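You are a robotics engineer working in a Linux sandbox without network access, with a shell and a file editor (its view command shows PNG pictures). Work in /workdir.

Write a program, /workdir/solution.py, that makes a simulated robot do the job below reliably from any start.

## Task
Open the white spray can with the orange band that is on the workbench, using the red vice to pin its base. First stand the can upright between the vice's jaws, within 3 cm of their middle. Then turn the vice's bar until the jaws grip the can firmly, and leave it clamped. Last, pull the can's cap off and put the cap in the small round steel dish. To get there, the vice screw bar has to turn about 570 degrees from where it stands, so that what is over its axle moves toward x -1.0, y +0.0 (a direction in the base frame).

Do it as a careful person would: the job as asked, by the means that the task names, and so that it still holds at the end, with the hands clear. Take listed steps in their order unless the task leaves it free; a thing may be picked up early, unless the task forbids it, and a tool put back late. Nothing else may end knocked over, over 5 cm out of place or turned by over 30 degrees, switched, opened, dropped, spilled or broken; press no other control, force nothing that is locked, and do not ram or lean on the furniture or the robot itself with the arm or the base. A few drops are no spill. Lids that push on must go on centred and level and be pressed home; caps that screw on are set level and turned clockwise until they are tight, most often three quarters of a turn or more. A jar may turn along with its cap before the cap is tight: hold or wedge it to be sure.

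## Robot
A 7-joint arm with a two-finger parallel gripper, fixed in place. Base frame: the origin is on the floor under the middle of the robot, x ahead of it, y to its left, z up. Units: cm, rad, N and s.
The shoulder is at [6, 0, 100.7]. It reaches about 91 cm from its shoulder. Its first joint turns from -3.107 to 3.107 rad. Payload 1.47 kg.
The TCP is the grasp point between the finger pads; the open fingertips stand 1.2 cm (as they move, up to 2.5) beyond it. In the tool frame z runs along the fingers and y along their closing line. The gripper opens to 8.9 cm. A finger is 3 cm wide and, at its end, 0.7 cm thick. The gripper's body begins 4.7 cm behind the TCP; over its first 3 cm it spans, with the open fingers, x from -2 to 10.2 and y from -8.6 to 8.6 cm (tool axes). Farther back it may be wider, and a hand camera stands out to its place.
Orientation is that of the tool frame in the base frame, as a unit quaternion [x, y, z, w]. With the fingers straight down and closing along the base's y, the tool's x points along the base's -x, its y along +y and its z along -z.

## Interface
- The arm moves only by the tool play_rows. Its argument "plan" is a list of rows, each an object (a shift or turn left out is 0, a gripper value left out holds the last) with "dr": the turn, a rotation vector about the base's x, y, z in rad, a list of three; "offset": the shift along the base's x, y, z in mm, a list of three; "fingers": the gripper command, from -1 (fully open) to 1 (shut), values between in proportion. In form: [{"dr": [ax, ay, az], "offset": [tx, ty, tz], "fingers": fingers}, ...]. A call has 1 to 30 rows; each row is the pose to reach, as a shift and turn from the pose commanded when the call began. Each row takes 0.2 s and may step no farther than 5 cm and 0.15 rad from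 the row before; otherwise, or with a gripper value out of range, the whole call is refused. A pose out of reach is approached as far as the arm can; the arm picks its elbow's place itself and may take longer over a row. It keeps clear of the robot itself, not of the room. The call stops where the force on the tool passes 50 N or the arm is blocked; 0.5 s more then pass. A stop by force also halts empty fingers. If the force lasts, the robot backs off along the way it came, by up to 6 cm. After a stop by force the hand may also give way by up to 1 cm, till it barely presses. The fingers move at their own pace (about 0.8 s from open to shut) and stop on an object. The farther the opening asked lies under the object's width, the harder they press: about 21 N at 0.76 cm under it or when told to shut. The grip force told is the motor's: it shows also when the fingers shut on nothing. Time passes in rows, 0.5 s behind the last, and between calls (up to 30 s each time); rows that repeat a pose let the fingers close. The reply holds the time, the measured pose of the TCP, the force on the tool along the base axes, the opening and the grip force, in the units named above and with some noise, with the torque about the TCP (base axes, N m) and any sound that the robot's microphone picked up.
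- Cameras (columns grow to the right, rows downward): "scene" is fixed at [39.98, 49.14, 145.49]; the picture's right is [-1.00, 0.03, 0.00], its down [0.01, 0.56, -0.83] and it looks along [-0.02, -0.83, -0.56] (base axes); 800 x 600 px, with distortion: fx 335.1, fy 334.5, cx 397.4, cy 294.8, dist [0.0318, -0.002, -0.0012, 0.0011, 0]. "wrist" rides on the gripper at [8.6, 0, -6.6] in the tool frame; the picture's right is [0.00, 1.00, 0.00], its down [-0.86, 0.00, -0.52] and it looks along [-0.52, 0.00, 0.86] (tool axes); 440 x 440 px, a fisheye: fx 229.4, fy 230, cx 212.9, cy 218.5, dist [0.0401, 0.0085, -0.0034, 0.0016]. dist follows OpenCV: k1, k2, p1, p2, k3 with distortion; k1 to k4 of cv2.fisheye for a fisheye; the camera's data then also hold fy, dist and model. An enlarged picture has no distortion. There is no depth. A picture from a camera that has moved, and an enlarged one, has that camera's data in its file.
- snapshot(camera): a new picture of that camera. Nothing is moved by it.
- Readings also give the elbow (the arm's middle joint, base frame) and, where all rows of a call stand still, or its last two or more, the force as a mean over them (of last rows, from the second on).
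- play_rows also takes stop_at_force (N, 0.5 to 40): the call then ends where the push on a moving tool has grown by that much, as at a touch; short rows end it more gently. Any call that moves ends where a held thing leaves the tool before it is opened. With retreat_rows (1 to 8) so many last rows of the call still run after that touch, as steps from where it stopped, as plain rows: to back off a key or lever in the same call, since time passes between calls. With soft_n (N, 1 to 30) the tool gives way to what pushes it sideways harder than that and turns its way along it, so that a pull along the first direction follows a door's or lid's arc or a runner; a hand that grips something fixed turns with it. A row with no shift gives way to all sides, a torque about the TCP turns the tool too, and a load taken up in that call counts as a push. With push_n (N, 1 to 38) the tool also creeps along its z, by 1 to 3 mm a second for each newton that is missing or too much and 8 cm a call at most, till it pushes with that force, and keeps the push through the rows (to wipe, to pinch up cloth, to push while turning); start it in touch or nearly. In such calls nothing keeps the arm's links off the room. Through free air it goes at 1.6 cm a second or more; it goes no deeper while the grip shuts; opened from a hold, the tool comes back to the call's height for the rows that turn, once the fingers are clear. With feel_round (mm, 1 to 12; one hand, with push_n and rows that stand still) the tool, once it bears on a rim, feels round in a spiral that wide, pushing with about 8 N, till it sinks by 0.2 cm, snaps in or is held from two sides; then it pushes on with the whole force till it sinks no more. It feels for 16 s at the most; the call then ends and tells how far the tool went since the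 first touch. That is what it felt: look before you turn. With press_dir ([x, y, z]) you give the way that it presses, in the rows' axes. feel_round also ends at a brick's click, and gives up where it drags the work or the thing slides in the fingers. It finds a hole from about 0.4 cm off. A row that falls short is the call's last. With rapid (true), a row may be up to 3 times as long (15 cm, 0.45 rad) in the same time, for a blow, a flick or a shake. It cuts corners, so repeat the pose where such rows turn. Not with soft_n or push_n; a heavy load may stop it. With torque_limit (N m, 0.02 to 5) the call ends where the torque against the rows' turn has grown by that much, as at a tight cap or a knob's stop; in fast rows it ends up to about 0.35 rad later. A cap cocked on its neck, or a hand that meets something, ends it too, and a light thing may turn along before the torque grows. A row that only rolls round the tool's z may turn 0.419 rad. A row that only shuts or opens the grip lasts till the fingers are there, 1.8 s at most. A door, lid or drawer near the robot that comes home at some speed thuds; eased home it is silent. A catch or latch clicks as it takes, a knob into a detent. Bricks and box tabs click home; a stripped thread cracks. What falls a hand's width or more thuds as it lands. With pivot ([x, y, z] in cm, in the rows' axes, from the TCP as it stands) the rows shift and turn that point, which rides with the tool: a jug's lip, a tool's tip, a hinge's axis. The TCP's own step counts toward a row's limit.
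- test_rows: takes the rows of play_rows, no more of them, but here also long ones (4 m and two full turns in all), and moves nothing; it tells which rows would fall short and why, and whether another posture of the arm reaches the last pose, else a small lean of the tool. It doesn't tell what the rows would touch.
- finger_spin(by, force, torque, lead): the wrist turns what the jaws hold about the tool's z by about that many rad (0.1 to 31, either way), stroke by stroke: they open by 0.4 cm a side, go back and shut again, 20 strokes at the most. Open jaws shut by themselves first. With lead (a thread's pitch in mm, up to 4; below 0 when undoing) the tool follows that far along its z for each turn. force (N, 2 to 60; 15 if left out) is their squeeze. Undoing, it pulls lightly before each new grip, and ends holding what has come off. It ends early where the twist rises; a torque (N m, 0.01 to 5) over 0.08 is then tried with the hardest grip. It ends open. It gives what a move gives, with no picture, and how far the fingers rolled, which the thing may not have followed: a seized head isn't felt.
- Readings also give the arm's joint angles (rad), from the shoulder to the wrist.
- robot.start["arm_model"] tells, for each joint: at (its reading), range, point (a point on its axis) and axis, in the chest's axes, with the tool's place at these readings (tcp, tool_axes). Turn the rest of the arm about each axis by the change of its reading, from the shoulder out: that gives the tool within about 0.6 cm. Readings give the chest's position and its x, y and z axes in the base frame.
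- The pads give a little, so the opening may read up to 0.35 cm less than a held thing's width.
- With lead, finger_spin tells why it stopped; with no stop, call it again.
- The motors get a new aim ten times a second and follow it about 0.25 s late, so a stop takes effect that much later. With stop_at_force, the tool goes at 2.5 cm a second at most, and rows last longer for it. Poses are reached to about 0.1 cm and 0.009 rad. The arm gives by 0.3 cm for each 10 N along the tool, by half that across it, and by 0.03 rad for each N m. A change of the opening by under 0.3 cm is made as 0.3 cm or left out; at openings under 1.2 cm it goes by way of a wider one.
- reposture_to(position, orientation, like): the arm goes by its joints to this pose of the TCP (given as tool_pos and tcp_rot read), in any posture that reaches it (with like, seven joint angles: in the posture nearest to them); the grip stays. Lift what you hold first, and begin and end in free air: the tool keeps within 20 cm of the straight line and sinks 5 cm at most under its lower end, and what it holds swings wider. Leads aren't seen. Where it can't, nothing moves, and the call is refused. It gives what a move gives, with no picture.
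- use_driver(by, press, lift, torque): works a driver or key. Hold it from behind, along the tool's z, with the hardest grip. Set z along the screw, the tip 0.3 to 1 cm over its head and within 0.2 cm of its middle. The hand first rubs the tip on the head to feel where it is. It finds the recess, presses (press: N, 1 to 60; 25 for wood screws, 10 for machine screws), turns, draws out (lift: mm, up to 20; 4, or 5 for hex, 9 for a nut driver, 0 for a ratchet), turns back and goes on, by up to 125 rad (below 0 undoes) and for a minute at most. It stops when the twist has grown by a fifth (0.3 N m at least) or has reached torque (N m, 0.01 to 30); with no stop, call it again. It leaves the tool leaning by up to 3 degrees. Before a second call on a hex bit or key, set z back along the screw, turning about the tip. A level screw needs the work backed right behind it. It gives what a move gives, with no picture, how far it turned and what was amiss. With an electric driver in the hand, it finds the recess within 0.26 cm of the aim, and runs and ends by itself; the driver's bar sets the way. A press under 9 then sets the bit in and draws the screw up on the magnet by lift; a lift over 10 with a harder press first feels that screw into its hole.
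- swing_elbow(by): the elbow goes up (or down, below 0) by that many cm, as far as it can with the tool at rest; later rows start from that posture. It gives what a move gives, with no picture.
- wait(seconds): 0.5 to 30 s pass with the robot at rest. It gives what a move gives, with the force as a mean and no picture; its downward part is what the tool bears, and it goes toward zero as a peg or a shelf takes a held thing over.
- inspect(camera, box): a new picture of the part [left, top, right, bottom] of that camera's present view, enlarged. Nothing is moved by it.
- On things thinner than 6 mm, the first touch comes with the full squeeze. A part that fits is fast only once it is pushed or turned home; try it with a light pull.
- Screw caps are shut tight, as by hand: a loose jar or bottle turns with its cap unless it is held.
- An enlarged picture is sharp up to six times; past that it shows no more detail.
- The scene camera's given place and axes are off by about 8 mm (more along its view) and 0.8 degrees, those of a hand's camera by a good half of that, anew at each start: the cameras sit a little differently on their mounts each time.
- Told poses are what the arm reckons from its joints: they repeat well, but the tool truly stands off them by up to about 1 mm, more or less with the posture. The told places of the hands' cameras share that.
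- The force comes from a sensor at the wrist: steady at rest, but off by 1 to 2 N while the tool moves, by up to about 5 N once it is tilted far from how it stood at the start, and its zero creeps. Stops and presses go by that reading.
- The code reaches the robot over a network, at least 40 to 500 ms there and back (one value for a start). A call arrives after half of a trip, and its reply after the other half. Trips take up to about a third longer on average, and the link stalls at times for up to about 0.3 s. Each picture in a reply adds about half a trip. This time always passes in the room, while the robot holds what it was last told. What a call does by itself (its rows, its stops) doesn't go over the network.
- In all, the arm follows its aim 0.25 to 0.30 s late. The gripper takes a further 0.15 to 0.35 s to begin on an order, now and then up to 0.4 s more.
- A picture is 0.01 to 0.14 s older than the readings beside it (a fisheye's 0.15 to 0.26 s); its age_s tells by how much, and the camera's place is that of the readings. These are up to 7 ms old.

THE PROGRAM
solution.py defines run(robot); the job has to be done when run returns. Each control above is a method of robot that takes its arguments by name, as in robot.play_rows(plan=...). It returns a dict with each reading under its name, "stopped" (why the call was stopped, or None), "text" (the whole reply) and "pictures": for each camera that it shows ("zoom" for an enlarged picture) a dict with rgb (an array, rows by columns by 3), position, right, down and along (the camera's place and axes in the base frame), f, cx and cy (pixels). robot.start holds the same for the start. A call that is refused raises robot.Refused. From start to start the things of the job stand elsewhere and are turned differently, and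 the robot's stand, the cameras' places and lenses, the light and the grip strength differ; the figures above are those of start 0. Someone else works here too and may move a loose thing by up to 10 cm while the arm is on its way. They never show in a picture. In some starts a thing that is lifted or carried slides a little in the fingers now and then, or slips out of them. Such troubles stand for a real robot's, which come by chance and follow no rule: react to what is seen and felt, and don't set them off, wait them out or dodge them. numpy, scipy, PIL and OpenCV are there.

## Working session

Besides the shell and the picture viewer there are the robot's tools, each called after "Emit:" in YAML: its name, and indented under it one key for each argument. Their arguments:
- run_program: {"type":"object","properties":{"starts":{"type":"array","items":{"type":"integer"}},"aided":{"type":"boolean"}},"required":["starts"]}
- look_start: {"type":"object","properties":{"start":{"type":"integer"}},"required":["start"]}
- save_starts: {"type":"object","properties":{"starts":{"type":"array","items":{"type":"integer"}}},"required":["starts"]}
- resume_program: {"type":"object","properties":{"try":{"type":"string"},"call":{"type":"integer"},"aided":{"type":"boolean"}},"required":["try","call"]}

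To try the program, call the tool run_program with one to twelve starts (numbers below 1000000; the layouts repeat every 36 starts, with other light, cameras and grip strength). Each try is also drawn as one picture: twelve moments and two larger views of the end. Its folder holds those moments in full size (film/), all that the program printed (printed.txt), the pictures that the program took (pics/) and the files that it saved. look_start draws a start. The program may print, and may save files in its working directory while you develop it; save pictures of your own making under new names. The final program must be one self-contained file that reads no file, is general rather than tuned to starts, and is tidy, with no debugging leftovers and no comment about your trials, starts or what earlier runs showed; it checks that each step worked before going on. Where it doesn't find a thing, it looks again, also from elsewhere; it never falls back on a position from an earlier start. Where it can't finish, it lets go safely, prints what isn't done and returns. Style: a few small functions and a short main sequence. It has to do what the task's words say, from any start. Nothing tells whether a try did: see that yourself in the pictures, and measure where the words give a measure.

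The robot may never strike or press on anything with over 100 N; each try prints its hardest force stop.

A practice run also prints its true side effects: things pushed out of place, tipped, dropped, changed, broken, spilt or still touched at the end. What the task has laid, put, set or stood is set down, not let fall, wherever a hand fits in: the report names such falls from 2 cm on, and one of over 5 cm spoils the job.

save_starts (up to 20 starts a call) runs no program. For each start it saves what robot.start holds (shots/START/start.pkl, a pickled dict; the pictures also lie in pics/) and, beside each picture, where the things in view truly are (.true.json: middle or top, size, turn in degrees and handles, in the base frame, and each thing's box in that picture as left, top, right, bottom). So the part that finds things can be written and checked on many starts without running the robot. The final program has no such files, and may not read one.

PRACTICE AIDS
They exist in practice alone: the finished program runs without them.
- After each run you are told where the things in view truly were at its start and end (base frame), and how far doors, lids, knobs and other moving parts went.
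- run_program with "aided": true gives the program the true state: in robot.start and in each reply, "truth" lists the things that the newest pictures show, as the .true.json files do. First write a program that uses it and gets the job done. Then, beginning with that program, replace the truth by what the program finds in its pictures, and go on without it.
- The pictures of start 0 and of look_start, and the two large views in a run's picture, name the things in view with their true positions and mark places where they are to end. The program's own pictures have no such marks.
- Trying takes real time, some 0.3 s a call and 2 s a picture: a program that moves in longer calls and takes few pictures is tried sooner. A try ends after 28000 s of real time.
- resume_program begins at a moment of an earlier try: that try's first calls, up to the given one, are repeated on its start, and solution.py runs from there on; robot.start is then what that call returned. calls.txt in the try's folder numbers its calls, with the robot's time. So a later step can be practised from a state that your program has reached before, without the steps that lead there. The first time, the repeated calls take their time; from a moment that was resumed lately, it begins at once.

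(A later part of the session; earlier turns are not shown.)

```bash
cd /workdir; python3 -c "
import pickle, json, numpy as np
d=pickle.load(open('shots/0/start.pkl','rb'))
for k,v in d.items():
    if k=='pictures':
        for c,p in v.items():
            print(c,{a:(b if a!='rgb' else b.shape) for a,b in p.items()})
    else: print(k,':',v)
for s in range(36):
    d=pickle.load(open(f'shots/{s}/start.pkl','rb'))
    th={}
    for c in ['wrist','scene']:
        for t in json.load(open(f'shots/{s}/pics/000_{c}.true.json'))['things']: th[t['name']]=t
    print(s,d['tool_pos'],d['tcp_rot'],d.get('chest position'),d['pictures']['scene']['position'])
    for n,t in th.items():
        print('    ',n,{k:v for k,v in t.items() if k not in('name','box','moves')})
"
```

```text
stopped : None
text : t: 0.0
tool_pos: [20.96, -24.2, 128.15]
tcp_rot: [0.001, 1.0, 0.0, 0.0]
wrist_force: [0.0, 0.0, 0.0]
ft_torque: [0.0, 0.0, 0.0]
grip_width: 8.88
grip_force: 0.1
joint angles: [-1.009, -0.372, -0.005, 1.454, -0.002, 2.059, 2.129]
elbow: [2.9, 4.8, 129.9]
chest position: [-0.01, -0.0, 100.71]
chest axes: [[1.0, 0.0, 0.0], [0.0, 1.0, 0.0], [0.0, 0.0, 1.0]]
t : 0.0
tool_pos : [20.96, -24.2, 128.15]
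tcp_rot : [0.001, 1.0, 0.0, 0.0]
wrist_force : [0.0, 0.0, 0.0]
ft_torque : [0.0, 0.0, 0.0]
grip_width : 8.88
grip_force : 0.1
joint angles : [-1.009, -0.372, -0.005, 1.454, -0.002, 2.059, 2.129]
elbow : [2.9, 4.8, 129.9]
chest position : [-0.01, -0.0, 100.71]
chest axes : [[1.0, 0.0, 0.0], [0.0, 1.0, 0.0], [0.0, 0.0, 1.0]]
scene {'position': array([ 39.98,  49.14, 145.49]), 'right': array([-0.9997,  0.0259,  0.    ]), 'down': array([ 0.0146,  0.5638, -0.8258]), 'along': array([-0.0214, -0.8255, -0.564 ]), 'f': 335.1, 'cx': 397.4, 'cy': 294.8, 'fy': 334.5, 'dist': array([ 0.0318, -0.002 , -0.0012,  0.0011,  0.    ]), 'model': 'radial', 'age_s': 0.106, 'rgb': (600, 800, 3)}
wrist {'position': array([ 12.33, -24.2 , 134.76]), 'right': array([ 3.e-04,  1.e+00, -4.e-04]), 'down': array([ 8.570e-01, -1.000e-04,  5.154e-01]), 'along': array([ 5.154e-01, -5.000e-04, -8.570e-01]), 'f': 229.4, 'cx': 212.9, 'cy': 218.5, 'fy': 230.0, 'dist': array([ 0.0401,  0.0085, -0.0034,  0.0016]), 'model': 'fisheye', 'age_s': 0.21, 'rgb': (440, 440, 3)}
arm_model : {'at': [-1.00845, -0.37158, -0.00489, 1.45386, -0.00227, 2.05984, 2.12895], 'range': [[-3.05433, 3.05433], [-2.02458, 2.05949], [-3.05433, 3.05433], [-0.05236, 3.15905], [-3.05433, 3.05433], [-1.65806, 3.10669], [-3.05433, 3.05433]], 'point': [[6.0, 0.0, 0.0], [6.0, 0.0, 0.0], [0.33, 9.0, 27.3], [2.92, 4.85, 29.21], [16.97, -17.75, 52.12], [16.97, -17.75, 52.12], [20.98, -24.2, 42.42]], 'axis': [[0.0, 0.0, 1.0], [0.846, 0.5332, 0.0], [-0.1936, 0.3071, 0.9318], [0.8484, 0.5294, 0.0018], [0.4668, -0.7497, 0.4692], [0.849, 0.5284, -0.0002], [-0.0005, 0.0003, -1.0]], 'slides': [False, False, False, False, False, False, False], 'tcp': [20.97, -24.19, 27.44], 'tool_axes': [[-1.0, 0.0013, 0.0005], [0.0013, 1.0, 0.0003], [-0.0005, 0.0003, -1.0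]]}
0 [20.96, -24.2, 128.15] [0.001, 1.0, 0.0, 0.0] [-0.01, -0.0, 100.71] [ 39.98  49.14 145.49]
     brake cleaner can {'centre': [51.4, -34.4, 96.1], 'size': [6.6, 6.6, 16.2], 'yaw': -91.0, 'tilt': 0, 'foot_top_z': [88.0, 104.1]}
     vice jaw {'centre': [52.0, -2.8, 95.0], 'axis': [0.0, 1.0, 0.0], 'now': 7.2, 'shut_open': [0.0, 8.0]}
     vice screw bar {'centre': [52.0, 4.7, 92.6], 'handles': [[52.0, 4.9, 92.6]], 'axis': [0.0, 1.0, 0.0], 'pivot': [52.0, 3.1, 92.6], 'now': 4320.0, 'shut_open': [0.0, 200.0]}
     sample dish {'centre': [35.4, -23.4, 89.1], 'size': [9.0, 8.8, 2.3], 'yaw': -68.0, 'tilt': 0, 'foot_top_z': [88.0, 90.3]}
     lid {'centre': [51.4, -34.4, 103.3], 'size': [6.6, 6.6, 4.6], 'yaw': -91.0, 'tilt': 0, 'foot_top_z': [101.0, 105.6]}
1 [31.6, 5.08, 130.53] [0.0, 1.0, 0.0, 0.0] [-0.0, 0.0, 100.7] [ 22.41  49.18 145.58]
     brake cleaner can {'centre': [47.0, -33.0, 96.1], 'size': [6.6, 6.6, 16.2], 'yaw': 0.0, 'tilt': 0, 'foot_top_z': [88.0, 104.1]}
     vice jaw {'centre': [47.0, 2.2, 95.0], 'axis': [0.0, 1.0, 0.0], 'now': 7.2, 'shut_open': [0.0, 8.0]}
     vice screw bar {'centre': [47.0, 9.7, 92.6], 'handles': [[47.0, 9.9, 92.6]], 'axis': [0.0, 1.0, 0.0], 'pivot': [47.0, 8.1, 92.6], 'now': 4320.0, 'shut_open': [0.0, 200.0]}
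     sample dish {'centre': [46.6, -22.1, 89.1], 'size': [9.0, 8.8, 2.3], 'yaw': -173.0, 'tilt': 0, 'foot_top_z': [88.0, 90.3]}
2 [31.13, 7.56, 130.85] [0.0, 1.0, 0.0, 0.0] [0.01, 0.0, 100.69] [ 39.56  49.32 161.42]
     brake cleaner can {'centre': [57.0, -38.0, 96.1], 'size': [6.6, 6.6, 16.2], 'yaw': 0.0, 'tilt': 0, 'foot_top_z': [88.0, 104.1]}
     vice jaw {'centre': [57.0, -2.8, 95.0], 'axis': [0.0, 1.0, 0.0], 'now': 7.2, 'shut_open': [0.0, 8.0]}
     vice screw bar {'centre': [57.0, 4.7, 92.6], 'handles': [[57.0, 4.9, 92.6]], 'axis': [0.0, 1.0, 0.0], 'pivot': [57.0, 3.1, 92.6], 'now': 4320.0, 'shut_open': [0.0, 200.0]}
     sample dish {'centre': [40.8, -54.2, 89.1], 'size': [9.0, 8.8, 2.3], 'yaw': -127.0, 'tilt': 0, 'foot_top_z': [88.0, 90.3]}
3 [38.9, -4.5, 123.83] [0.0, 1.0, 0.0, 0.0] [-0.0, 0.01, 100.69] [ 39.53  49.27 145.49]
     brake cleaner can {'centre': [47.0, -43.0, 96.1], 'size': [6.6, 6.6, 16.2], 'yaw': 0.0, 'tilt': 0, 'foot_top_z': [88.0, 104.1]}
     vice jaw {'centre': [47.0, -7.8, 95.0], 'axis': [0.0, 1.0, 0.0], 'now': 7.2, 'shut_open': [0.0, 8.0]}
     vice screw bar {'centre': [47.0, -0.3, 92.6], 'handles': [[47.0, -0.1, 92.6]], 'axis': [0.0, 1.0, 0.0], 'pivot': [47.0, -1.9, 92.6], 'now': 4320.0, 'shut_open': [0.0, 200.0]}
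     sample dish {'centre': [33.5, -32.6, 89.1], 'size': [9.0, 8.8, 2.3], 'yaw': 0.0, 'tilt': 0, 'foot_top_z': [88.0, 90.3]}
     lid {'centre': [47.0, -43.0, 103.3], 'size': [6.6, 6.6, 4.6], 'yaw': 0.0, 'tilt': 0, 'foot_top_z': [101.0, 105.6]}
4 [38.08, -9.33, 125.02] [0.001, 1.0, 0.002, 0.0] [0.01, -0.01, 100.7] [ 22.42  49.29 145.43]
     brake cleaner can {'centre': [47.0, -33.0, 96.1], 'size': [6.6, 6.6, 16.2], 'yaw': 0.0, 'tilt': 0, 'foot_top_z': [88.0, 104.1]}
     vice jaw {'centre': [47.0, 2.2, 95.0], 'axis': [0.0, 1.0, 0.0], 'now': 7.2, 'shut_open': [0.0, 8.0]}
     vice screw bar {'centre': [47.0, 9.7, 92.6], 'handles': [[47.0, 9.9, 92.6]], 'axis': [0.0, 1.0, 0.0], 'pivot': [47.0, 8.1, 92.6], 'now': 4320.0, 'shut_open': [0.0, 200.0]}
     sample dish {'centre': [29.4, -16.3, 89.1], 'size': [9.0, 8.8, 2.3], 'yaw': 127.0, 'tilt': 0, 'foot_top_z': [88.0, 90.3]}
     lid {'centre': [47.0, -33.0, 103.3], 'size': [6.6, 6.6, 4.6], 'yaw': 0.0, 'tilt': 0, 'foot_top_z': [101.0, 105.6]}
5 [38.99, -4.07, 122.5] [-0.001, 1.0, 0.0, 0.0] [0.0, -0.0, 100.71] [ 22.41  64.34 145.37]
     brake cleaner can {'centre': [47.0, -33.0, 96.1], 'size': [6.6, 6.6, 16.2], 'yaw': 0.0, 'tilt': 0, 'foot_top_z': [88.0, 104.1]}
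     vice jaw {'centre': [47.0, 2.2, 95.0], 'axis': [0.0, 1.0, 0.0], 'now': 7.2, 'shut_open': [0.0, 8.0]}
     vice screw bar {'centre': [47.0, 9.7, 92.6], 'handles': [[47.0, 9.9, 92.6]], 'axis': [0.0, 1.0, 0.0], 'pivot': [47.0, 8.1, 92.6], 'now': 4320.0, 'shut_open': [0.0, 200.0]}
     sample dish {'centre': [32.2, -49.1, 89.1], 'size': [9.0, 8.8, 2.3], 'yaw': -72.0, 'tilt': 0, 'foot_top_z': [88.0, 90.3]}
     lid {'centre': [47.0, -33.0, 103.3], 'size': [6.6, 6.6, 4.6], 'yaw': 0.0, 'tilt': 0, 'foot_top_z': [101.0, 105.6]}
6 [30.22, -10.65, 128.72] [0.0, 1.0, 0.0, 0.0] [-0.01, -0.02, 100.69] [  5.6   49.6  161.32]
     brake cleaner can {'centre': [47.0, -33.0, 96.1], 'size': [6.6, 6.6, 16.2], 'yaw': 0.0, 'tilt': 0, 'foot_top_z': [88.0, 104.1]}
     vice jaw {'centre': [47.0, 2.2, 95.0], 'axis': [0.0, 1.0, 0.0], 'now': 7.2, 'shut_open': [0.0, 8.0]}
     vice screw bar {'centre': [47.0, 9.7, 92.6], 'handles': [[47.0, 9.9, 92.6]], 'axis': [0.0, 1.0, 0.0], 'pivot': [47.0, 8.1, 92.6], 'now': 4320.0, 'shut_open': [0.0, 200.0]}
     sample dish {'centre': [33.9, -43.5, 89.1], 'size': [9.0, 8.8, 2.3], 'yaw': -169.0, 'tilt': 0, 'foot_top_z': [88.0, 90.3]}
     lid {'centre': [47.0, -33.0, 103.3], 'size': [6.6, 6.6, 4.6], 'yaw': 0.0, 'tilt': 0, 'foot_top_z': [101.0, 105.6]}
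7 [29.33, -12.86, 132.15] [0.0, 1.0, 0.0, 0.0] [0.01, 0.02, 100.71] [  4.87  64.17 161.46]
     brake cleaner can {'centre': [50.4, -29.1, 96.1], 'size': [6.6, 6.6, 16.2], 'yaw': 92.0, 'tilt': 0, 'foot_top_z': [88.0, 104.1]}
     vice jaw {'centre': [52.0, -2.8, 95.0], 'axis': [0.0, 1.0, 0.0], 'now': 7.2, 'shut_open': [0.0, 8.0]}
     vice screw bar {'centre': [52.0, 4.7, 92.6], 'handles': [[52.0, 4.9, 92.6]], 'axis': [0.0, 1.0, 0.0], 'pivot': [52.0, 3.1, 92.6], 'now': 4320.0, 'shut_open': [0.0, 200.0]}
     sample dish {'centre': [37.1, -18.1, 89.1], 'size': [9.0, 8.8, 2.3], 'yaw': -53.0, 'tilt': 0, 'foot_top_z': [88.0, 90.3]}
     lid {'centre': [50.4, -29.1, 103.3], 'size': [6.6, 6.6, 4.6], 'yaw': 92.0, 'tilt': 0, 'foot_top_z': [101.0, 105.6]}
8 [28.35, 14.91, 128.99] [0.0, 1.0, 0.0, 0.0] [-0.01, -0.02, 100.68] [ 39.69  49.3  161.36]
     brake cleaner can {'centre': [52.0, -38.0, 96.1], 'size': [6.6, 6.6, 16.2], 'yaw': 0.0, 'tilt': 0, 'foot_top_z': [88.0, 104.1]}
     vice jaw {'centre': [52.0, -2.8, 95.0], 'axis': [0.0, 1.0, 0.0], 'now': 7.2, 'shut_open': [0.0, 8.0]}
     vice screw bar {'centre': [52.0, 4.7, 92.6], 'handles': [[52.0, 4.9, 92.6]], 'axis': [0.0, 1.0, 0.0], 'pivot': [52.0, 3.1, 92.6], 'now': 4320.0, 'shut_open': [0.0, 200.0]}
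     sample dish {'centre': [42.2, -50.3, 89.1], 'size': [9.0, 8.8, 2.3], 'yaw': -170.0, 'tilt': 0, 'foot_top_z': [88.0, 90.3]}
9 [37.7, 10.63, 124.65] [0.0, 1.0, 0.0, 0.0] [0.01, -0.0, 100.69] [  5.58  49.52 161.36]
     brake cleaner can {'centre': [47.0, -43.0, 96.1], 'size': [6.6, 6.6, 16.2], 'yaw': 0.0, 'tilt': 0, 'foot_top_z': [88.0, 104.1]}
     vice jaw {'centre': [47.0, -7.8, 95.0], 'axis': [0.0, 1.0, 0.0], 'now': 7.2, 'shut_open': [0.0, 8.0]}
     vice screw bar {'centre': [47.0, -0.3, 92.6], 'handles': [[47.0, -0.1, 92.6]], 'axis': [0.0, 1.0, 0.0], 'pivot': [47.0, -1.9, 92.6], 'now': 4320.0, 'shut_open': [0.0, 200.0]}
     sample dish {'centre': [35.8, -36.2, 89.1], 'size': [9.0, 8.8, 2.3], 'yaw': -168.0, 'tilt': 0, 'foot_top_z': [88.0, 90.3]}
10 [28.36, -26.98, 126.67] [0.0, 1.0, 0.001, 0.001] [-0.0, -0.02, 100.7] [  5.36  64.34 161.35]
     brake cleaner can {'centre': [57.0, -43.0, 96.1], 'size': [6.6, 6.6, 16.2], 'yaw': 0.0, 'tilt': 0, 'foot_top_z': [88.0, 104.1]}
     vice jaw {'centre': [57.0, -7.8, 95.0], 'axis': [0.0, 1.0, 0.0], 'now': 7.2, 'shut_open': [0.0, 8.0]}
     vice screw bar {'centre': [57.0, -0.3, 92.6], 'handles': [[57.0, -0.1, 92.6]], 'axis': [0.0, 1.0, 0.0], 'pivot': [57.0, -1.9, 92.6], 'now': 4320.0, 'shut_open': [0.0, 200.0]}
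     sample dish {'centre': [40.5, -48.2, 89.1], 'size': [9.0, 8.8, 2.3], 'yaw': -114.0, 'tilt': 0, 'foot_top_z': [88.0, 90.3]}
     lid {'centre': [57.0, -43.0, 103.3], 'size': [6.6, 6.6, 4.6], 'yaw': 0.0, 'tilt': 0, 'foot_top_z': [101.0, 105.6]}
11 [27.53, -16.37, 127.25] [0.001, 1.0, 0.0, 0.0] [-0.01, 0.0, 100.71] [  5.71  64.62 161.41]
     brake cleaner can {'centre': [52.0, -33.0, 96.1], 'size': [6.6, 6.6, 16.2], 'yaw': 0.0, 'tilt': 0, 'foot_top_z': [88.0, 104.1]}
     vice jaw {'centre': [52.0, 2.2, 95.0], 'axis': [0.0, 1.0, 0.0], 'now': 7.2, 'shut_open': [0.0, 8.0]}
     vice screw bar {'centre': [52.0, 9.7, 92.6], 'handles': [[52.0, 9.9, 92.6]], 'axis': [0.0, 1.0, 0.0], 'pivot': [52.0, 8.1, 92.6], 'now': 4320.0, 'shut_open': [0.0, 200.0]}
     sample dish {'centre': [38.0, -16.7, 89.1], 'size': [9.0, 8.8, 2.3], 'yaw': -67.0, 'tilt': 0, 'foot_top_z': [88.0, 90.3]}
     lid {'centre': [52.0, -33.0, 103.3], 'size': [6.6, 6.6, 4.6], 'yaw': 0.0, 'tilt': 0, 'foot_top_z': [101.0, 105.6]}
12 [30.23, -27.4, 124.13] [0.0, 1.0, 0.0, 0.0] [-0.0, -0.01, 100.69] [ 40.3   49.22 161.45]
     brake cleaner can {'centre': [57.0, -38.0, 96.1], 'size': [6.6, 6.6, 16.2], 'yaw': 0.0, 'tilt': 0, 'foot_top_z': [88.0, 104.1]}
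     vice jaw {'centre': [57.0, -2.8, 95.0], 'axis': [0.0, 1.0, 0.0], 'now': 7.2, 'shut_open': [0.0, 8.0]}
     vice screw bar {'centre': [57.0, 4.7, 92.6], 'handles': [[57.0, 4.9, 92.6]], 'axis': [0.0, 1.0, 0.0], 'pivot': [57.0, 3.1, 92.6], 'now': 4320.0, 'shut_open': [0.0, 200.0]}
     sample dish {'centre': [44.4, -36.0, 89.1], 'size': [9.0, 8.8, 2.3], 'yaw': 110.0, 'tilt': 0, 'foot_top_z': [88.0, 90.3]}
     lid {'centre': [57.0, -38.0, 103.3], 'size': [6.6, 6.6, 4.6], 'yaw': 0.0, 'tilt': 0, 'foot_top_z': [101.0, 105.6]}
13 [22.82, -31.85, 124.72] [0.0, 1.0, 0.0, 0.0] [0.0, -0.01, 100.7] [  5.43  64.2  161.57]
     brake cleaner can {'centre': [52.0, -38.0, 96.1], 'size': [6.6, 6.6, 16.2], 'yaw': 0.0, 'tilt': 0, 'foot_top_z': [88.0, 104.1]}
     vice jaw {'centre': [52.0, -2.8, 95.0], 'axis': [0.0, 1.0, 0.0], 'now': 7.2, 'shut_open': [0.0, 8.0]}
     vice screw bar {'centre': [52.0, 4.7, 92.6], 'handles': [[52.0, 4.9, 92.6]], 'axis': [0.0, 1.0, 0.0], 'pivot': [52.0, 3.1, 92.6], 'now': 4320.0, 'shut_open': [0.0, 200.0]}
     sample dish {'centre': [38.6, -55.2, 89.1], 'size': [9.0, 8.8, 2.3], 'yaw': 71.0, 'tilt': 0, 'foot_top_z': [88.0, 90.3]}
     lid {'centre': [52.0, -38.0, 103.3], 'size': [6.6, 6.6, 4.6], 'yaw': 0.0, 'tilt': 0, 'foot_top_z': [101.0, 105.6]}
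14 [37.77, 7.46, 123.81] [0.0, 1.0, 0.001, 0.0] [-0.0, -0.01, 100.7] [  5.09  64.22 161.38]
     brake cleaner can {'centre': [47.0, -38.0, 96.1], 'size': [6.6, 6.6, 16.2], 'yaw': 0.0, 'tilt': 0, 'foot_top_z': [88.0, 104.1]}
     vice jaw {'centre': [47.0, -2.8, 95.0], 'axis': [0.0, 1.0, 0.0], 'now': 7.2, 'shut_open': [0.0, 8.0]}
     vice screw bar {'centre': [47.0, 4.7, 92.6], 'handles': [[47.0, 4.9, 92.6]], 'axis': [0.0, 1.0, 0.0], 'pivot': [47.0, 3.1, 92.6], 'now': 4320.0, 'shut_open': [0.0, 200.0]}
     sample dish {'centre': [40.8, -26.8, 89.1], 'size': [9.0, 8.8, 2.3], 'yaw': -51.0, 'tilt': 0, 'foot_top_z': [88.0, 90.3]}
15 [27.71, -16.1, 130.33] [-0.002, 1.0, -0.003, 0.002] [-0.01, -0.01, 100.67] [  5.79  64.54 161.58]
     brake cleaner can {'centre': [52.0, -38.0, 96.1], 'size': [6.6, 6.6, 16.2], 'yaw': 0.0, 'tilt': 0, 'foot_top_z': [88.0, 104.1]}
     vice jaw {'centre': [52.0, -2.8, 95.0], 'axis': [0.0, 1.0, 0.0], 'now': 7.2, 'shut_open': [0.0, 8.0]}
     vice screw bar {'centre': [52.0, 4.7, 92.6], 'handles': [[52.0, 4.9, 92.6]], 'axis': [0.0, 1.0, 0.0], 'pivot': [52.0, 3.1, 92.6], 'now': 4320.0, 'shut_open': [0.0, 200.0]}
     sample dish {'centre': [39.1, -46.4, 89.1], 'size': [9.0, 8.8, 2.3], 'yaw': 103.0, 'tilt': 0, 'foot_top_z': [88.0, 90.3]}
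     lid {'centre': [52.0, -38.0, 103.3], 'size': [6.6, 6.6, 4.6], 'yaw': 0.0, 'tilt': 0, 'foot_top_z': [101.0, 105.6]}
16 [30.08, -10.98, 130.84] [0.0, 1.0, 0.0, 0.0] [0.02, -0.0, 100.68] [ 39.64  49.23 145.47]
     brake cleaner can {'centre': [47.0, -33.0, 96.1], 'size': [6.6, 6.6, 16.2], 'yaw': 0.0, 'tilt': 0, 'foot_top_z': [88.0, 104.1]}
     vice jaw {'centre': [47.0, 2.2, 95.0], 'axis': [0.0, 1.0, 0.0], 'now': 7.2, 'shut_open': [0.0, 8.0]}
     vice screw bar {'centre': [47.0, 9.7, 92.6], 'handles': [[47.0, 9.9, 92.6]], 'axis': [0.0, 1.0, 0.0], 'pivot': [47.0, 8.1, 92.6], 'now': 4320.0, 'shut_open': [0.0, 200.0]}
     sample dish {'centre': [35.0, -30.6, 89.1], 'size': [9.0, 8.8, 2.3], 'yaw': 162.0, 'tilt': 0, 'foot_top_z': [88.0, 90.3]}
     lid {'centre': [47.0, -33.0, 103.3], 'size': [6.6, 6.6, 4.6], 'yaw': 0.0, 'tilt': 0, 'foot_top_z': [101.0, 105.6]}
17 [29.98, -25.21, 120.51] [0.0, 1.0, 0.0, 0.0] [-0.0, 0.0, 100.7] [  5.74  64.57 145.48]
     brake cleaner can {'centre': [57.0, -38.0, 96.1], 'size': [6.6, 6.6, 16.2], 'yaw': 0.0, 'tilt': 0, 'foot_top_z': [88.0, 104.1]}
     vice jaw {'centre': [57.0, -2.8, 95.0], 'axis': [0.0, 1.0, 0.0], 'now': 7.2, 'shut_open': [0.0, 8.0]}
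     vice screw bar {'centre': [57.0, 4.7, 92.6], 'handles': [[57.0, 4.9, 92.6]], 'axis': [0.0, 1.0, 0.0], 'pivot': [57.0, 3.1, 92.6], 'now': 4320.0, 'shut_open': [0.0, 200.0]}
     sample dish {'centre': [44.5, -57.4, 89.1], 'size': [9.0, 8.8, 2.3], 'yaw': -111.0, 'tilt': 0, 'foot_top_z': [88.0, 90.3]}
     lid {'centre': [57.0, -38.0, 103.3], 'size': [6.6, 6.6, 4.6], 'yaw': 0.0, 'tilt': 0, 'foot_top_z': [101.0, 105.6]}
18 [29.81, -11.73, 127.86] [0.0, 1.0, 0.0, -0.001] [-0.0, 0.02, 100.72] [  5.72  64.32 161.72]
     brake cleaner can {'centre': [51.2, -45.7, 96.1], 'size': [6.6, 6.6, 16.2], 'yaw': 90.0, 'tilt': 0, 'foot_top_z': [88.0, 104.1]}
     vice jaw {'centre': [52.0, -2.8, 95.0], 'axis': [0.0, 1.0, 0.0], 'now': 7.2, 'shut_open': [0.0, 8.0]}
     vice screw bar {'centre': [52.0, 4.7, 92.6], 'handles': [[52.0, 4.9, 92.6]], 'axis': [0.0, 1.0, 0.0], 'pivot': [52.0, 3.1, 92.6], 'now': 4320.0, 'shut_open': [0.0, 200.0]}
     sample dish {'centre': [38.4, -53.1, 89.1], 'size': [9.0, 8.8, 2.3], 'yaw': 140.0, 'tilt': 0, 'foot_top_z': [88.0, 90.3]}
19 [38.97, -3.79, 120.52] [0.0, 1.0, -0.001, 0.0] [0.0, -0.0, 100.72] [  5.71  49.28 145.8 ]
     brake cleaner can {'centre': [52.0, -38.0, 96.1], 'size': [6.6, 6.6, 16.2], 'yaw': 0.0, 'tilt': 0, 'foot_top_z': [88.0, 104.1]}
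     vice jaw {'centre': [52.0, -2.8, 95.0], 'axis': [0.0, 1.0, 0.0], 'now': 7.2, 'shut_open': [0.0, 8.0]}
     vice screw bar {'centre': [52.0, 4.7, 92.6], 'handles': [[52.0, 4.9, 92.6]], 'axis': [0.0, 1.0, 0.0], 'pivot': [52.0, 3.1, 92.6], 'now': 4320.0, 'shut_open': [0.0, 200.0]}
     sample dish {'centre': [41.7, -51.8, 89.1], 'size': [9.0, 8.8, 2.3], 'yaw': -157.0, 'tilt': 0, 'foot_top_z': [88.0, 90.3]}
     lid {'centre': [52.0, -38.0, 103.3], 'size': [6.6, 6.6, 4.6], 'yaw': 0.0, 'tilt': 0, 'foot_top_z': [101.0, 105.6]}
20 [35.04, 19.47, 125.96] [0.0, 1.0, 0.001, 0.001] [-0.0, -0.03, 100.7] [  5.08  49.02 145.71]
     brake cleaner can {'centre': [52.0, -38.0, 96.1], 'size': [6.6, 6.6, 16.2], 'yaw': 0.0, 'tilt': 0, 'foot_top_z': [88.0, 104.1]}
     vice jaw {'centre': [52.0, -2.8, 95.0], 'axis': [0.0, 1.0, 0.0], 'now': 7.2, 'shut_open': [0.0, 8.0]}
     vice screw bar {'centre': [52.0, 4.7, 92.6], 'handles': [[52.0, 4.9, 92.6]], 'axis': [0.0, 1.0, 0.0], 'pivot': [52.0, 3.1, 92.6], 'now': 4320.0, 'shut_open': [0.0, 200.0]}
     sample dish {'centre': [34.0, -25.1, 89.1], 'size': [9.0, 8.8, 2.3], 'yaw': 179.0, 'tilt': 0, 'foot_top_z': [88.0, 90.3]}
21 [27.5, -29.38, 120.48] [0.0, 1.0, 0.0, 0.0] [0.0, 0.0, 100.71] [  5.67  64.26 161.77]
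     brake cleaner can {'centre': [57.0, -38.0, 96.1], 'size': [6.6, 6.6, 16.2], 'yaw': 0.0, 'tilt': 0, 'foot_top_z': [88.0, 104.1]}
     vice jaw {'centre': [57.0, -2.8, 95.0], 'axis': [0.0, 1.0, 0.0], 'now': 7.2, 'shut_open': [0.0, 8.0]}
     vice screw bar {'centre': [57.0, 4.7, 92.6], 'handles': [[57.0, 4.9, 92.6]], 'axis': [0.0, 1.0, 0.0], 'pivot': [57.0, 3.1, 92.6], 'now': 4320.0, 'shut_open': [0.0, 200.0]}
     sample dish {'centre': [42.6, -19.4, 89.1], 'size': [9.0, 8.8, 2.3], 'yaw': 62.0, 'tilt': 0, 'foot_top_z': [88.0, 90.3]}
     lid {'centre': [57.0, -38.0, 103.3], 'size': [6.6, 6.6, 4.6], 'yaw': 0.0, 'tilt': 0, 'foot_top_z': [101.0, 105.6]}
22 [22.99, -22.3, 128.79] [0.0, 1.0, 0.0, 0.0] [0.0, -0.02, 100.7] [ 40.07  49.07 145.6 ]
     brake cleaner can {'centre': [47.0, -43.0, 96.1], 'size': [6.6, 6.6, 16.2], 'yaw': 0.0, 'tilt': 0, 'foot_top_z': [88.0, 104.1]}
     vice jaw {'centre': [47.0, -7.8, 95.0], 'axis': [0.0, 1.0, 0.0], 'now': 7.2, 'shut_open': [0.0, 8.0]}
     vice screw bar {'centre': [47.0, -0.3, 92.6], 'handles': [[47.0, -0.1, 92.6]], 'axis': [0.0, 1.0, 0.0], 'pivot': [47.0, -1.9, 92.6], 'now': 4320.0, 'shut_open': [0.0, 200.0]}
     sample dish {'centre': [32.0, -35.6, 89.1], 'size': [9.0, 8.8, 2.3], 'yaw': 24.0, 'tilt': 0, 'foot_top_z': [88.0, 90.3]}
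     lid {'centre': [47.0, -43.0, 103.3], 'size': [6.6, 6.6, 4.6], 'yaw': 0.0, 'tilt': 0, 'foot_top_z': [101.0, 105.6]}
23 [30.41, -23.85, 126.75] [-0.001, 1.0, 0.0, 0.0] [0.0, 0.0, 100.7] [  5.56  49.26 145.59]
     brake cleaner can {'centre': [52.0, -43.0, 96.1], 'size': [6.6, 6.6, 16.2], 'yaw': 0.0, 'tilt': 0, 'foot_top_z': [88.0, 104.1]}
     vice jaw {'centre': [52.0, -7.8, 95.0], 'axis': [0.0, 1.0, 0.0], 'now': 7.2, 'shut_open': [0.0, 8.0]}
     vice screw bar {'centre': [52.0, -0.3, 92.6], 'handles': [[52.0, -0.1, 92.6]], 'axis': [0.0, 1.0, 0.0], 'pivot': [52.0, -1.9, 92.6], 'now': 4320.0, 'shut_open': [0.0, 200.0]}
     sample dish {'centre': [42.1, -53.0, 89.1], 'size': [9.0, 8.8, 2.3], 'yaw': 96.0, 'tilt': 0, 'foot_top_z': [88.0, 90.3]}
     lid {'centre': [52.0, -43.0, 103.3], 'size': [6.6, 6.6, 4.6], 'yaw': 0.0, 'tilt': 0, 'foot_top_z': [101.0, 105.6]}
24 [29.54, 12.34, 125.57] [-0.001, 1.0, 0.0, 0.0] [0.01, -0.01, 100.69] [  5.59  64.2  145.76]
     brake cleaner can {'centre': [45.6, -39.7, 96.1], 'size': [6.6, 6.6, 16.2], 'yaw': -1.0, 'tilt': 0, 'foot_top_z': [88.0, 104.1]}
     vice jaw {'centre': [47.0, 2.2, 95.0], 'axis': [0.0, 1.0, 0.0], 'now': 7.2, 'shut_open': [0.0, 8.0]}
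     vice screw bar {'centre': [47.0, 9.7, 92.6], 'handles': [[47.0, 9.9, 92.6]], 'axis': [0.0, 1.0, 0.0], 'pivot': [47.0, 8.1, 92.6], 'now': 4320.0, 'shut_open': [0.0, 200.0]}
     sample dish {'centre': [31.0, -46.0, 89.1], 'size': [9.0, 8.8, 2.3], 'yaw': 38.0, 'tilt': 0, 'foot_top_z': [88.0, 90.3]}
25 [34.54, -18.45, 126.08] [-0.001, 1.0, 0.001, 0.0] [-0.01, 0.01, 100.7] [  5.43  64.24 161.51]
     brake cleaner can {'centre': [52.0, -38.0, 96.1], 'size': [6.6, 6.6, 16.2], 'yaw': 0.0, 'tilt': 0, 'foot_top_z': [88.0, 104.1]}
     vice jaw {'centre': [52.0, -2.8, 95.0], 'axis': [0.0, 1.0, 0.0], 'now': 7.2, 'shut_open': [0.0, 8.0]}
     vice screw bar {'centre': [52.0, 4.7, 92.6], 'handles': [[52.0, 4.9, 92.6]], 'axis': [0.0, 1.0, 0.0], 'pivot': [52.0, 3.1, 92.6], 'now': 4320.0, 'shut_open': [0.0, 200.0]}
     sample dish {'centre': [34.8, -43.4, 89.1], 'size': [9.0, 8.8, 2.3], 'yaw': -58.0, 'tilt': 0, 'foot_top_z': [88.0, 90.3]}
     lid {'centre': [52.0, -38.0, 103.3], 'size': [6.6, 6.6, 4.6], 'yaw': 0.0, 'tilt': 0, 'foot_top_z': [101.0, 105.6]}
26 [26.07, -18.66, 130.17] [-0.001, 1.0, 0.0, 0.001] [0.01, 0.0, 100.71] [  5.15  64.07 161.64]
     brake cleaner can {'centre': [52.0, -43.0, 96.1], 'size': [6.6, 6.6, 16.2], 'yaw': 0.0, 'tilt': 0, 'foot_top_z': [88.0, 104.1]}
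     vice jaw {'centre': [52.0, -7.8, 95.0], 'axis': [0.0, 1.0, 0.0], 'now': 7.2, 'shut_open': [0.0, 8.0]}
     vice screw bar {'centre': [52.0, -0.3, 92.6], 'handles': [[52.0, -0.1, 92.6]], 'axis': [0.0, 1.0, 0.0], 'pivot': [52.0, -1.9, 92.6], 'now': 4320.0, 'shut_open': [0.0, 200.0]}
     sample dish {'centre': [38.5, -59.8, 89.1], 'size': [9.0, 8.8, 2.3], 'yaw': 16.0, 'tilt': 0, 'foot_top_z': [88.0, 90.3]}
     lid {'centre': [52.0, -43.0, 103.3], 'size': [6.6, 6.6, 4.6], 'yaw': 0.0, 'tilt': 0, 'foot_top_z': [101.0, 105.6]}
27 [26.64, -17.79, 129.6] [0.0, 1.0, 0.0, 0.0] [0.0, 0.0, 100.69] [  5.71  49.37 145.64]
     brake cleaner can {'centre': [50.6, -36.7, 96.1], 'size': [6.6, 6.6, 16.2], 'yaw': 90.0, 'tilt': 0, 'foot_top_z': [88.0, 104.1]}
     vice jaw {'centre': [52.0, -2.8, 95.0], 'axis': [0.0, 1.0, 0.0], 'now': 7.2, 'shut_open': [0.0, 8.0]}
     vice screw bar {'centre': [52.0, 4.7, 92.6], 'handles': [[52.0, 4.9, 92.6]], 'axis': [0.0, 1.0, 0.0], 'pivot': [52.0, 3.1, 92.6], 'now': 4320.0, 'shut_open': [0.0, 200.0]}
     sample dish {'centre': [44.5, -51.0, 89.1], 'size': [9.0, 8.8, 2.3], 'yaw': -56.0, 'tilt': 0, 'foot_top_z': [88.0, 90.3]}
     lid {'centre': [50.6, -36.7, 103.3], 'size': [6.6, 6.6, 4.6], 'yaw': 90.0, 'tilt': 0, 'foot_top_z': [101.0, 105.6]}
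28 [29.37, -25.95, 126.13] [0.0, 1.0, 0.0, 0.0] [-0.01, -0.02, 100.71] [ 39.49  49.34 145.45]
     brake cleaner can {'centre': [47.0, -33.0, 96.1], 'size': [6.6, 6.6, 16.2], 'yaw': 0.0, 'tilt': 0, 'foot_top_z': [88.0, 104.1]}
     vice jaw {'centre': [47.0, 2.2, 95.0], 'axis': [0.0, 1.0, 0.0], 'now': 7.2, 'shut_open': [0.0, 8.0]}
     vice screw bar {'centre': [47.0, 9.7, 92.6], 'handles': [[47.0, 9.9, 92.6]], 'axis': [0.0, 1.0, 0.0], 'pivot': [47.0, 8.1, 92.6], 'now': 4320.0, 'shut_open': [0.0, 200.0]}
     sample dish {'centre': [31.9, -38.5, 89.1], 'size': [9.0, 8.8, 2.3], 'yaw': 44.0, 'tilt': 0, 'foot_top_z': [88.0, 90.3]}
     lid {'centre': [47.0, -33.0, 103.3], 'size': [6.6, 6.6, 4.6], 'yaw': 0.0, 'tilt': 0, 'foot_top_z': [101.0, 105.6]}
29 [31.07, -24.31, 120.47] [0.0, 1.0, 0.0, -0.001] [0.0, 0.0, 100.71] [ 22.53  64.47 161.35]
     brake cleaner can {'centre': [52.0, -38.0, 96.1], 'size': [6.6, 6.6, 16.2], 'yaw': 0.0, 'tilt': 0, 'foot_top_z': [88.0, 104.1]}
     vice jaw {'centre': [52.0, -2.8, 95.0], 'axis': [0.0, 1.0, 0.0], 'now': 7.2, 'shut_open': [0.0, 8.0]}
     vice screw bar {'centre': [52.0, 4.7, 92.6], 'handles': [[52.0, 4.9, 92.6]], 'axis': [0.0, 1.0, 0.0], 'pivot': [52.0, 3.1, 92.6], 'now': 4320.0, 'shut_open': [0.0, 200.0]}
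     sample dish {'centre': [43.5, -49.9, 89.1], 'size': [9.0, 8.8, 2.3], 'yaw': -147.0, 'tilt': 0, 'foot_top_z': [88.0, 90.3]}
     lid {'centre': [52.0, -38.0, 103.3], 'size': [6.6, 6.6, 4.6], 'yaw': 0.0, 'tilt': 0, 'foot_top_z': [101.0, 105.6]}
30 [33.51, -13.15, 129.06] [0.0, 1.0, -0.001, 0.002] [-0.03, -0.01, 100.69] [ 22.01  49.12 145.51]
     brake cleaner can {'centre': [55.4, -45.7, 96.1], 'size': [6.6, 6.6, 16.2], 'yaw': -91.0, 'tilt': 0, 'foot_top_z': [88.0, 104.1]}
     vice jaw {'centre': [57.0, -7.8, 95.0], 'axis': [0.0, 1.0, 0.0], 'now': 7.2, 'shut_open': [0.0, 8.0]}
     vice screw bar {'centre': [57.0, -0.3, 92.6], 'handles': [[57.0, -0.1, 92.6]], 'axis': [0.0, 1.0, 0.0], 'pivot': [57.0, -1.9, 92.6], 'now': 4320.0, 'shut_open': [0.0, 200.0]}
     sample dish {'centre': [41.1, -33.3, 89.1], 'size': [9.0, 8.8, 2.3], 'yaw': -74.0, 'tilt': 0, 'foot_top_z': [88.0, 90.3]}
31 [38.32, -7.93, 122.74] [0.003, 1.0, -0.001, -0.001] [0.01, 0.0, 100.7] [ 40.33  49.13 161.6 ]
     brake cleaner can {'centre': [52.0, -38.0, 96.1], 'size': [6.6, 6.6, 16.2], 'yaw': 0.0, 'tilt': 0, 'foot_top_z': [88.0, 104.1]}
     vice jaw {'centre': [52.0, -2.8, 95.0], 'axis': [0.0, 1.0, 0.0], 'now': 7.2, 'shut_open': [0.0, 8.0]}
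     vice screw bar {'centre': [52.0, 4.7, 92.6], 'handles': [[52.0, 4.9, 92.6]], 'axis': [0.0, 1.0, 0.0], 'pivot': [52.0, 3.1, 92.6], 'now': 4320.0, 'shut_open': [0.0, 200.0]}
     sample dish {'centre': [35.6, -36.6, 89.1], 'size': [9.0, 8.8, 2.3], 'yaw': 145.0, 'tilt': 0, 'foot_top_z': [88.0, 90.3]}
     lid {'centre': [52.0, -38.0, 103.3], 'size': [6.6, 6.6, 4.6], 'yaw': 0.0, 'tilt': 0, 'foot_top_z': [101.0, 105.6]}
32 [24.18, -30.82, 124.82] [0.0, 1.0, 0.0, 0.0] [0.02, 0.02, 100.69] [  5.61  64.5  161.39]
     brake cleaner can {'centre': [52.0, -38.0, 96.1], 'size': [6.6, 6.6, 16.2], 'yaw': 0.0, 'tilt': 0, 'foot_top_z': [88.0, 104.1]}
     vice jaw {'centre': [52.0, -2.8, 95.0], 'axis': [0.0, 1.0, 0.0], 'now': 7.2, 'shut_open': [0.0, 8.0]}
     vice screw bar {'centre': [52.0, 4.7, 92.6], 'handles': [[52.0, 4.9, 92.6]], 'axis': [0.0, 1.0, 0.0], 'pivot': [52.0, 3.1, 92.6], 'now': 4320.0, 'shut_open': [0.0, 200.0]}
     sample dish {'centre': [37.9, -55.7, 89.1], 'size': [9.0, 8.8, 2.3], 'yaw': -157.0, 'tilt': 0, 'foot_top_z': [88.0, 90.3]}
     lid {'centre': [52.0, -38.0, 103.3], 'size': [6.6, 6.6, 4.6], 'yaw': 0.0, 'tilt': 0, 'foot_top_z': [101.0, 105.6]}
33 [29.68, -25.6, 127.58] [0.0, 1.0, 0.0, 0.0] [-0.0, -0.01, 100.71] [ 22.57  49.3  145.54]
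     brake cleaner can {'centre': [57.0, -38.0, 96.1], 'size': [6.6, 6.6, 16.2], 'yaw': 0.0, 'tilt': 0, 'foot_top_z': [88.0, 104.1]}
     vice jaw {'centre': [57.0, -2.8, 95.0], 'axis': [0.0, 1.0, 0.0], 'now': 7.2, 'shut_open': [0.0, 8.0]}
     vice screw bar {'centre': [57.0, 4.7, 92.6], 'handles': [[57.0, 4.9, 92.6]], 'axis': [0.0, 1.0, 0.0], 'pivot': [57.0, 3.1, 92.6], 'now': 4320.0, 'shut_open': [0.0, 200.0]}
     sample dish {'centre': [38.6, -21.5, 89.1], 'size': [9.0, 8.8, 2.3], 'yaw': 85.0, 'tilt': 0, 'foot_top_z': [88.0, 90.3]}
     lid {'centre': [57.0, -38.0, 103.3], 'size': [6.6, 6.6, 4.6], 'yaw': 0.0, 'tilt': 0, 'foot_top_z': [101.0, 105.6]}
34 [31.98, 1.65, 132.14] [0.0, 1.0, 0.0, 0.0] [0.01, 0.01, 100.68] [ 39.66  49.2  145.49]
     brake cleaner can {'centre': [52.0, -38.0, 96.1], 'size': [6.6, 6.6, 16.2], 'yaw': 0.0, 'tilt': 0, 'foot_top_z': [88.0, 104.1]}
     vice jaw {'centre': [52.0, -2.8, 95.0], 'axis': [0.0, 1.0, 0.0], 'now': 7.2, 'shut_open': [0.0, 8.0]}
     vice screw bar {'centre': [52.0, 4.7, 92.6], 'handles': [[52.0, 4.9, 92.6]], 'axis': [0.0, 1.0, 0.0], 'pivot': [52.0, 3.1, 92.6], 'now': 4320.0, 'shut_open': [0.0, 200.0]}
     sample dish {'centre': [36.4, -41.3, 89.1], 'size': [9.0, 8.8, 2.3], 'yaw': -96.0, 'tilt': 0, 'foot_top_z': [88.0, 90.3]}
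35 [28.53, 14.65, 128.98] [0.001, 1.0, 0.0, 0.001] [0.0, 0.0, 100.7] [  5.34  64.26 145.42]
     brake cleaner can {'centre': [50.6, -37.3, 96.1], 'size': [6.6, 6.6, 16.2], 'yaw': 89.0, 'tilt': 0, 'foot_top_z': [88.0, 104.1]}
     vice jaw {'centre': [52.0, 2.2, 95.0], 'axis': [0.0, 1.0, 0.0], 'now': 7.2, 'shut_open': [0.0, 8.0]}
     vice screw bar {'centre': [52.0, 9.7, 92.6], 'handles': [[52.0, 9.9, 92.6]], 'axis': [0.0, 1.0, 0.0], 'pivot': [52.0, 8.1, 92.6], 'now': 4320.0, 'shut_open': [0.0, 200.0]}
     sample dish {'centre': [38.9, -38.2, 89.1], 'size': [9.0, 8.8, 2.3], 'yaw': -28.0, 'tilt': 0, 'foot_top_z': [88.0, 90.3]}
```

```bash
cd /workdir; mkdir -p my; python3 -c "
import pickle, numpy as np, cv2
def mont(ids,cam,cols,scale,name):
    ims=[]
    for s in ids:
        d=pickle.load(open(f'shots/{s}/start.pkl','rb'))
        im=cv2.cvtColor(d['pictures'][cam]['rgb'],cv2.COLOR_RGB2BGR)
        im=cv2.resize(im,None,fx=scale,fy=scale,interpolation=cv2.INTER_AREA)
        cv2.putText(im,str(s),(5,20),0,0.7,(0,255,0),2)
        ims.append(im)
    rows=[np.hstack(ims[i:i+cols]) for i in range(0,len(ims),cols)]
    cv2.imwrite(name,np.vstack(rows))
mont(range(1,10),'scene',3,0.8,'my/m_scene1.png')
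mont(range(1,13),'wrist',4,1.0,'my/m_wrist1.png')
"
```

```text
(no output)
```

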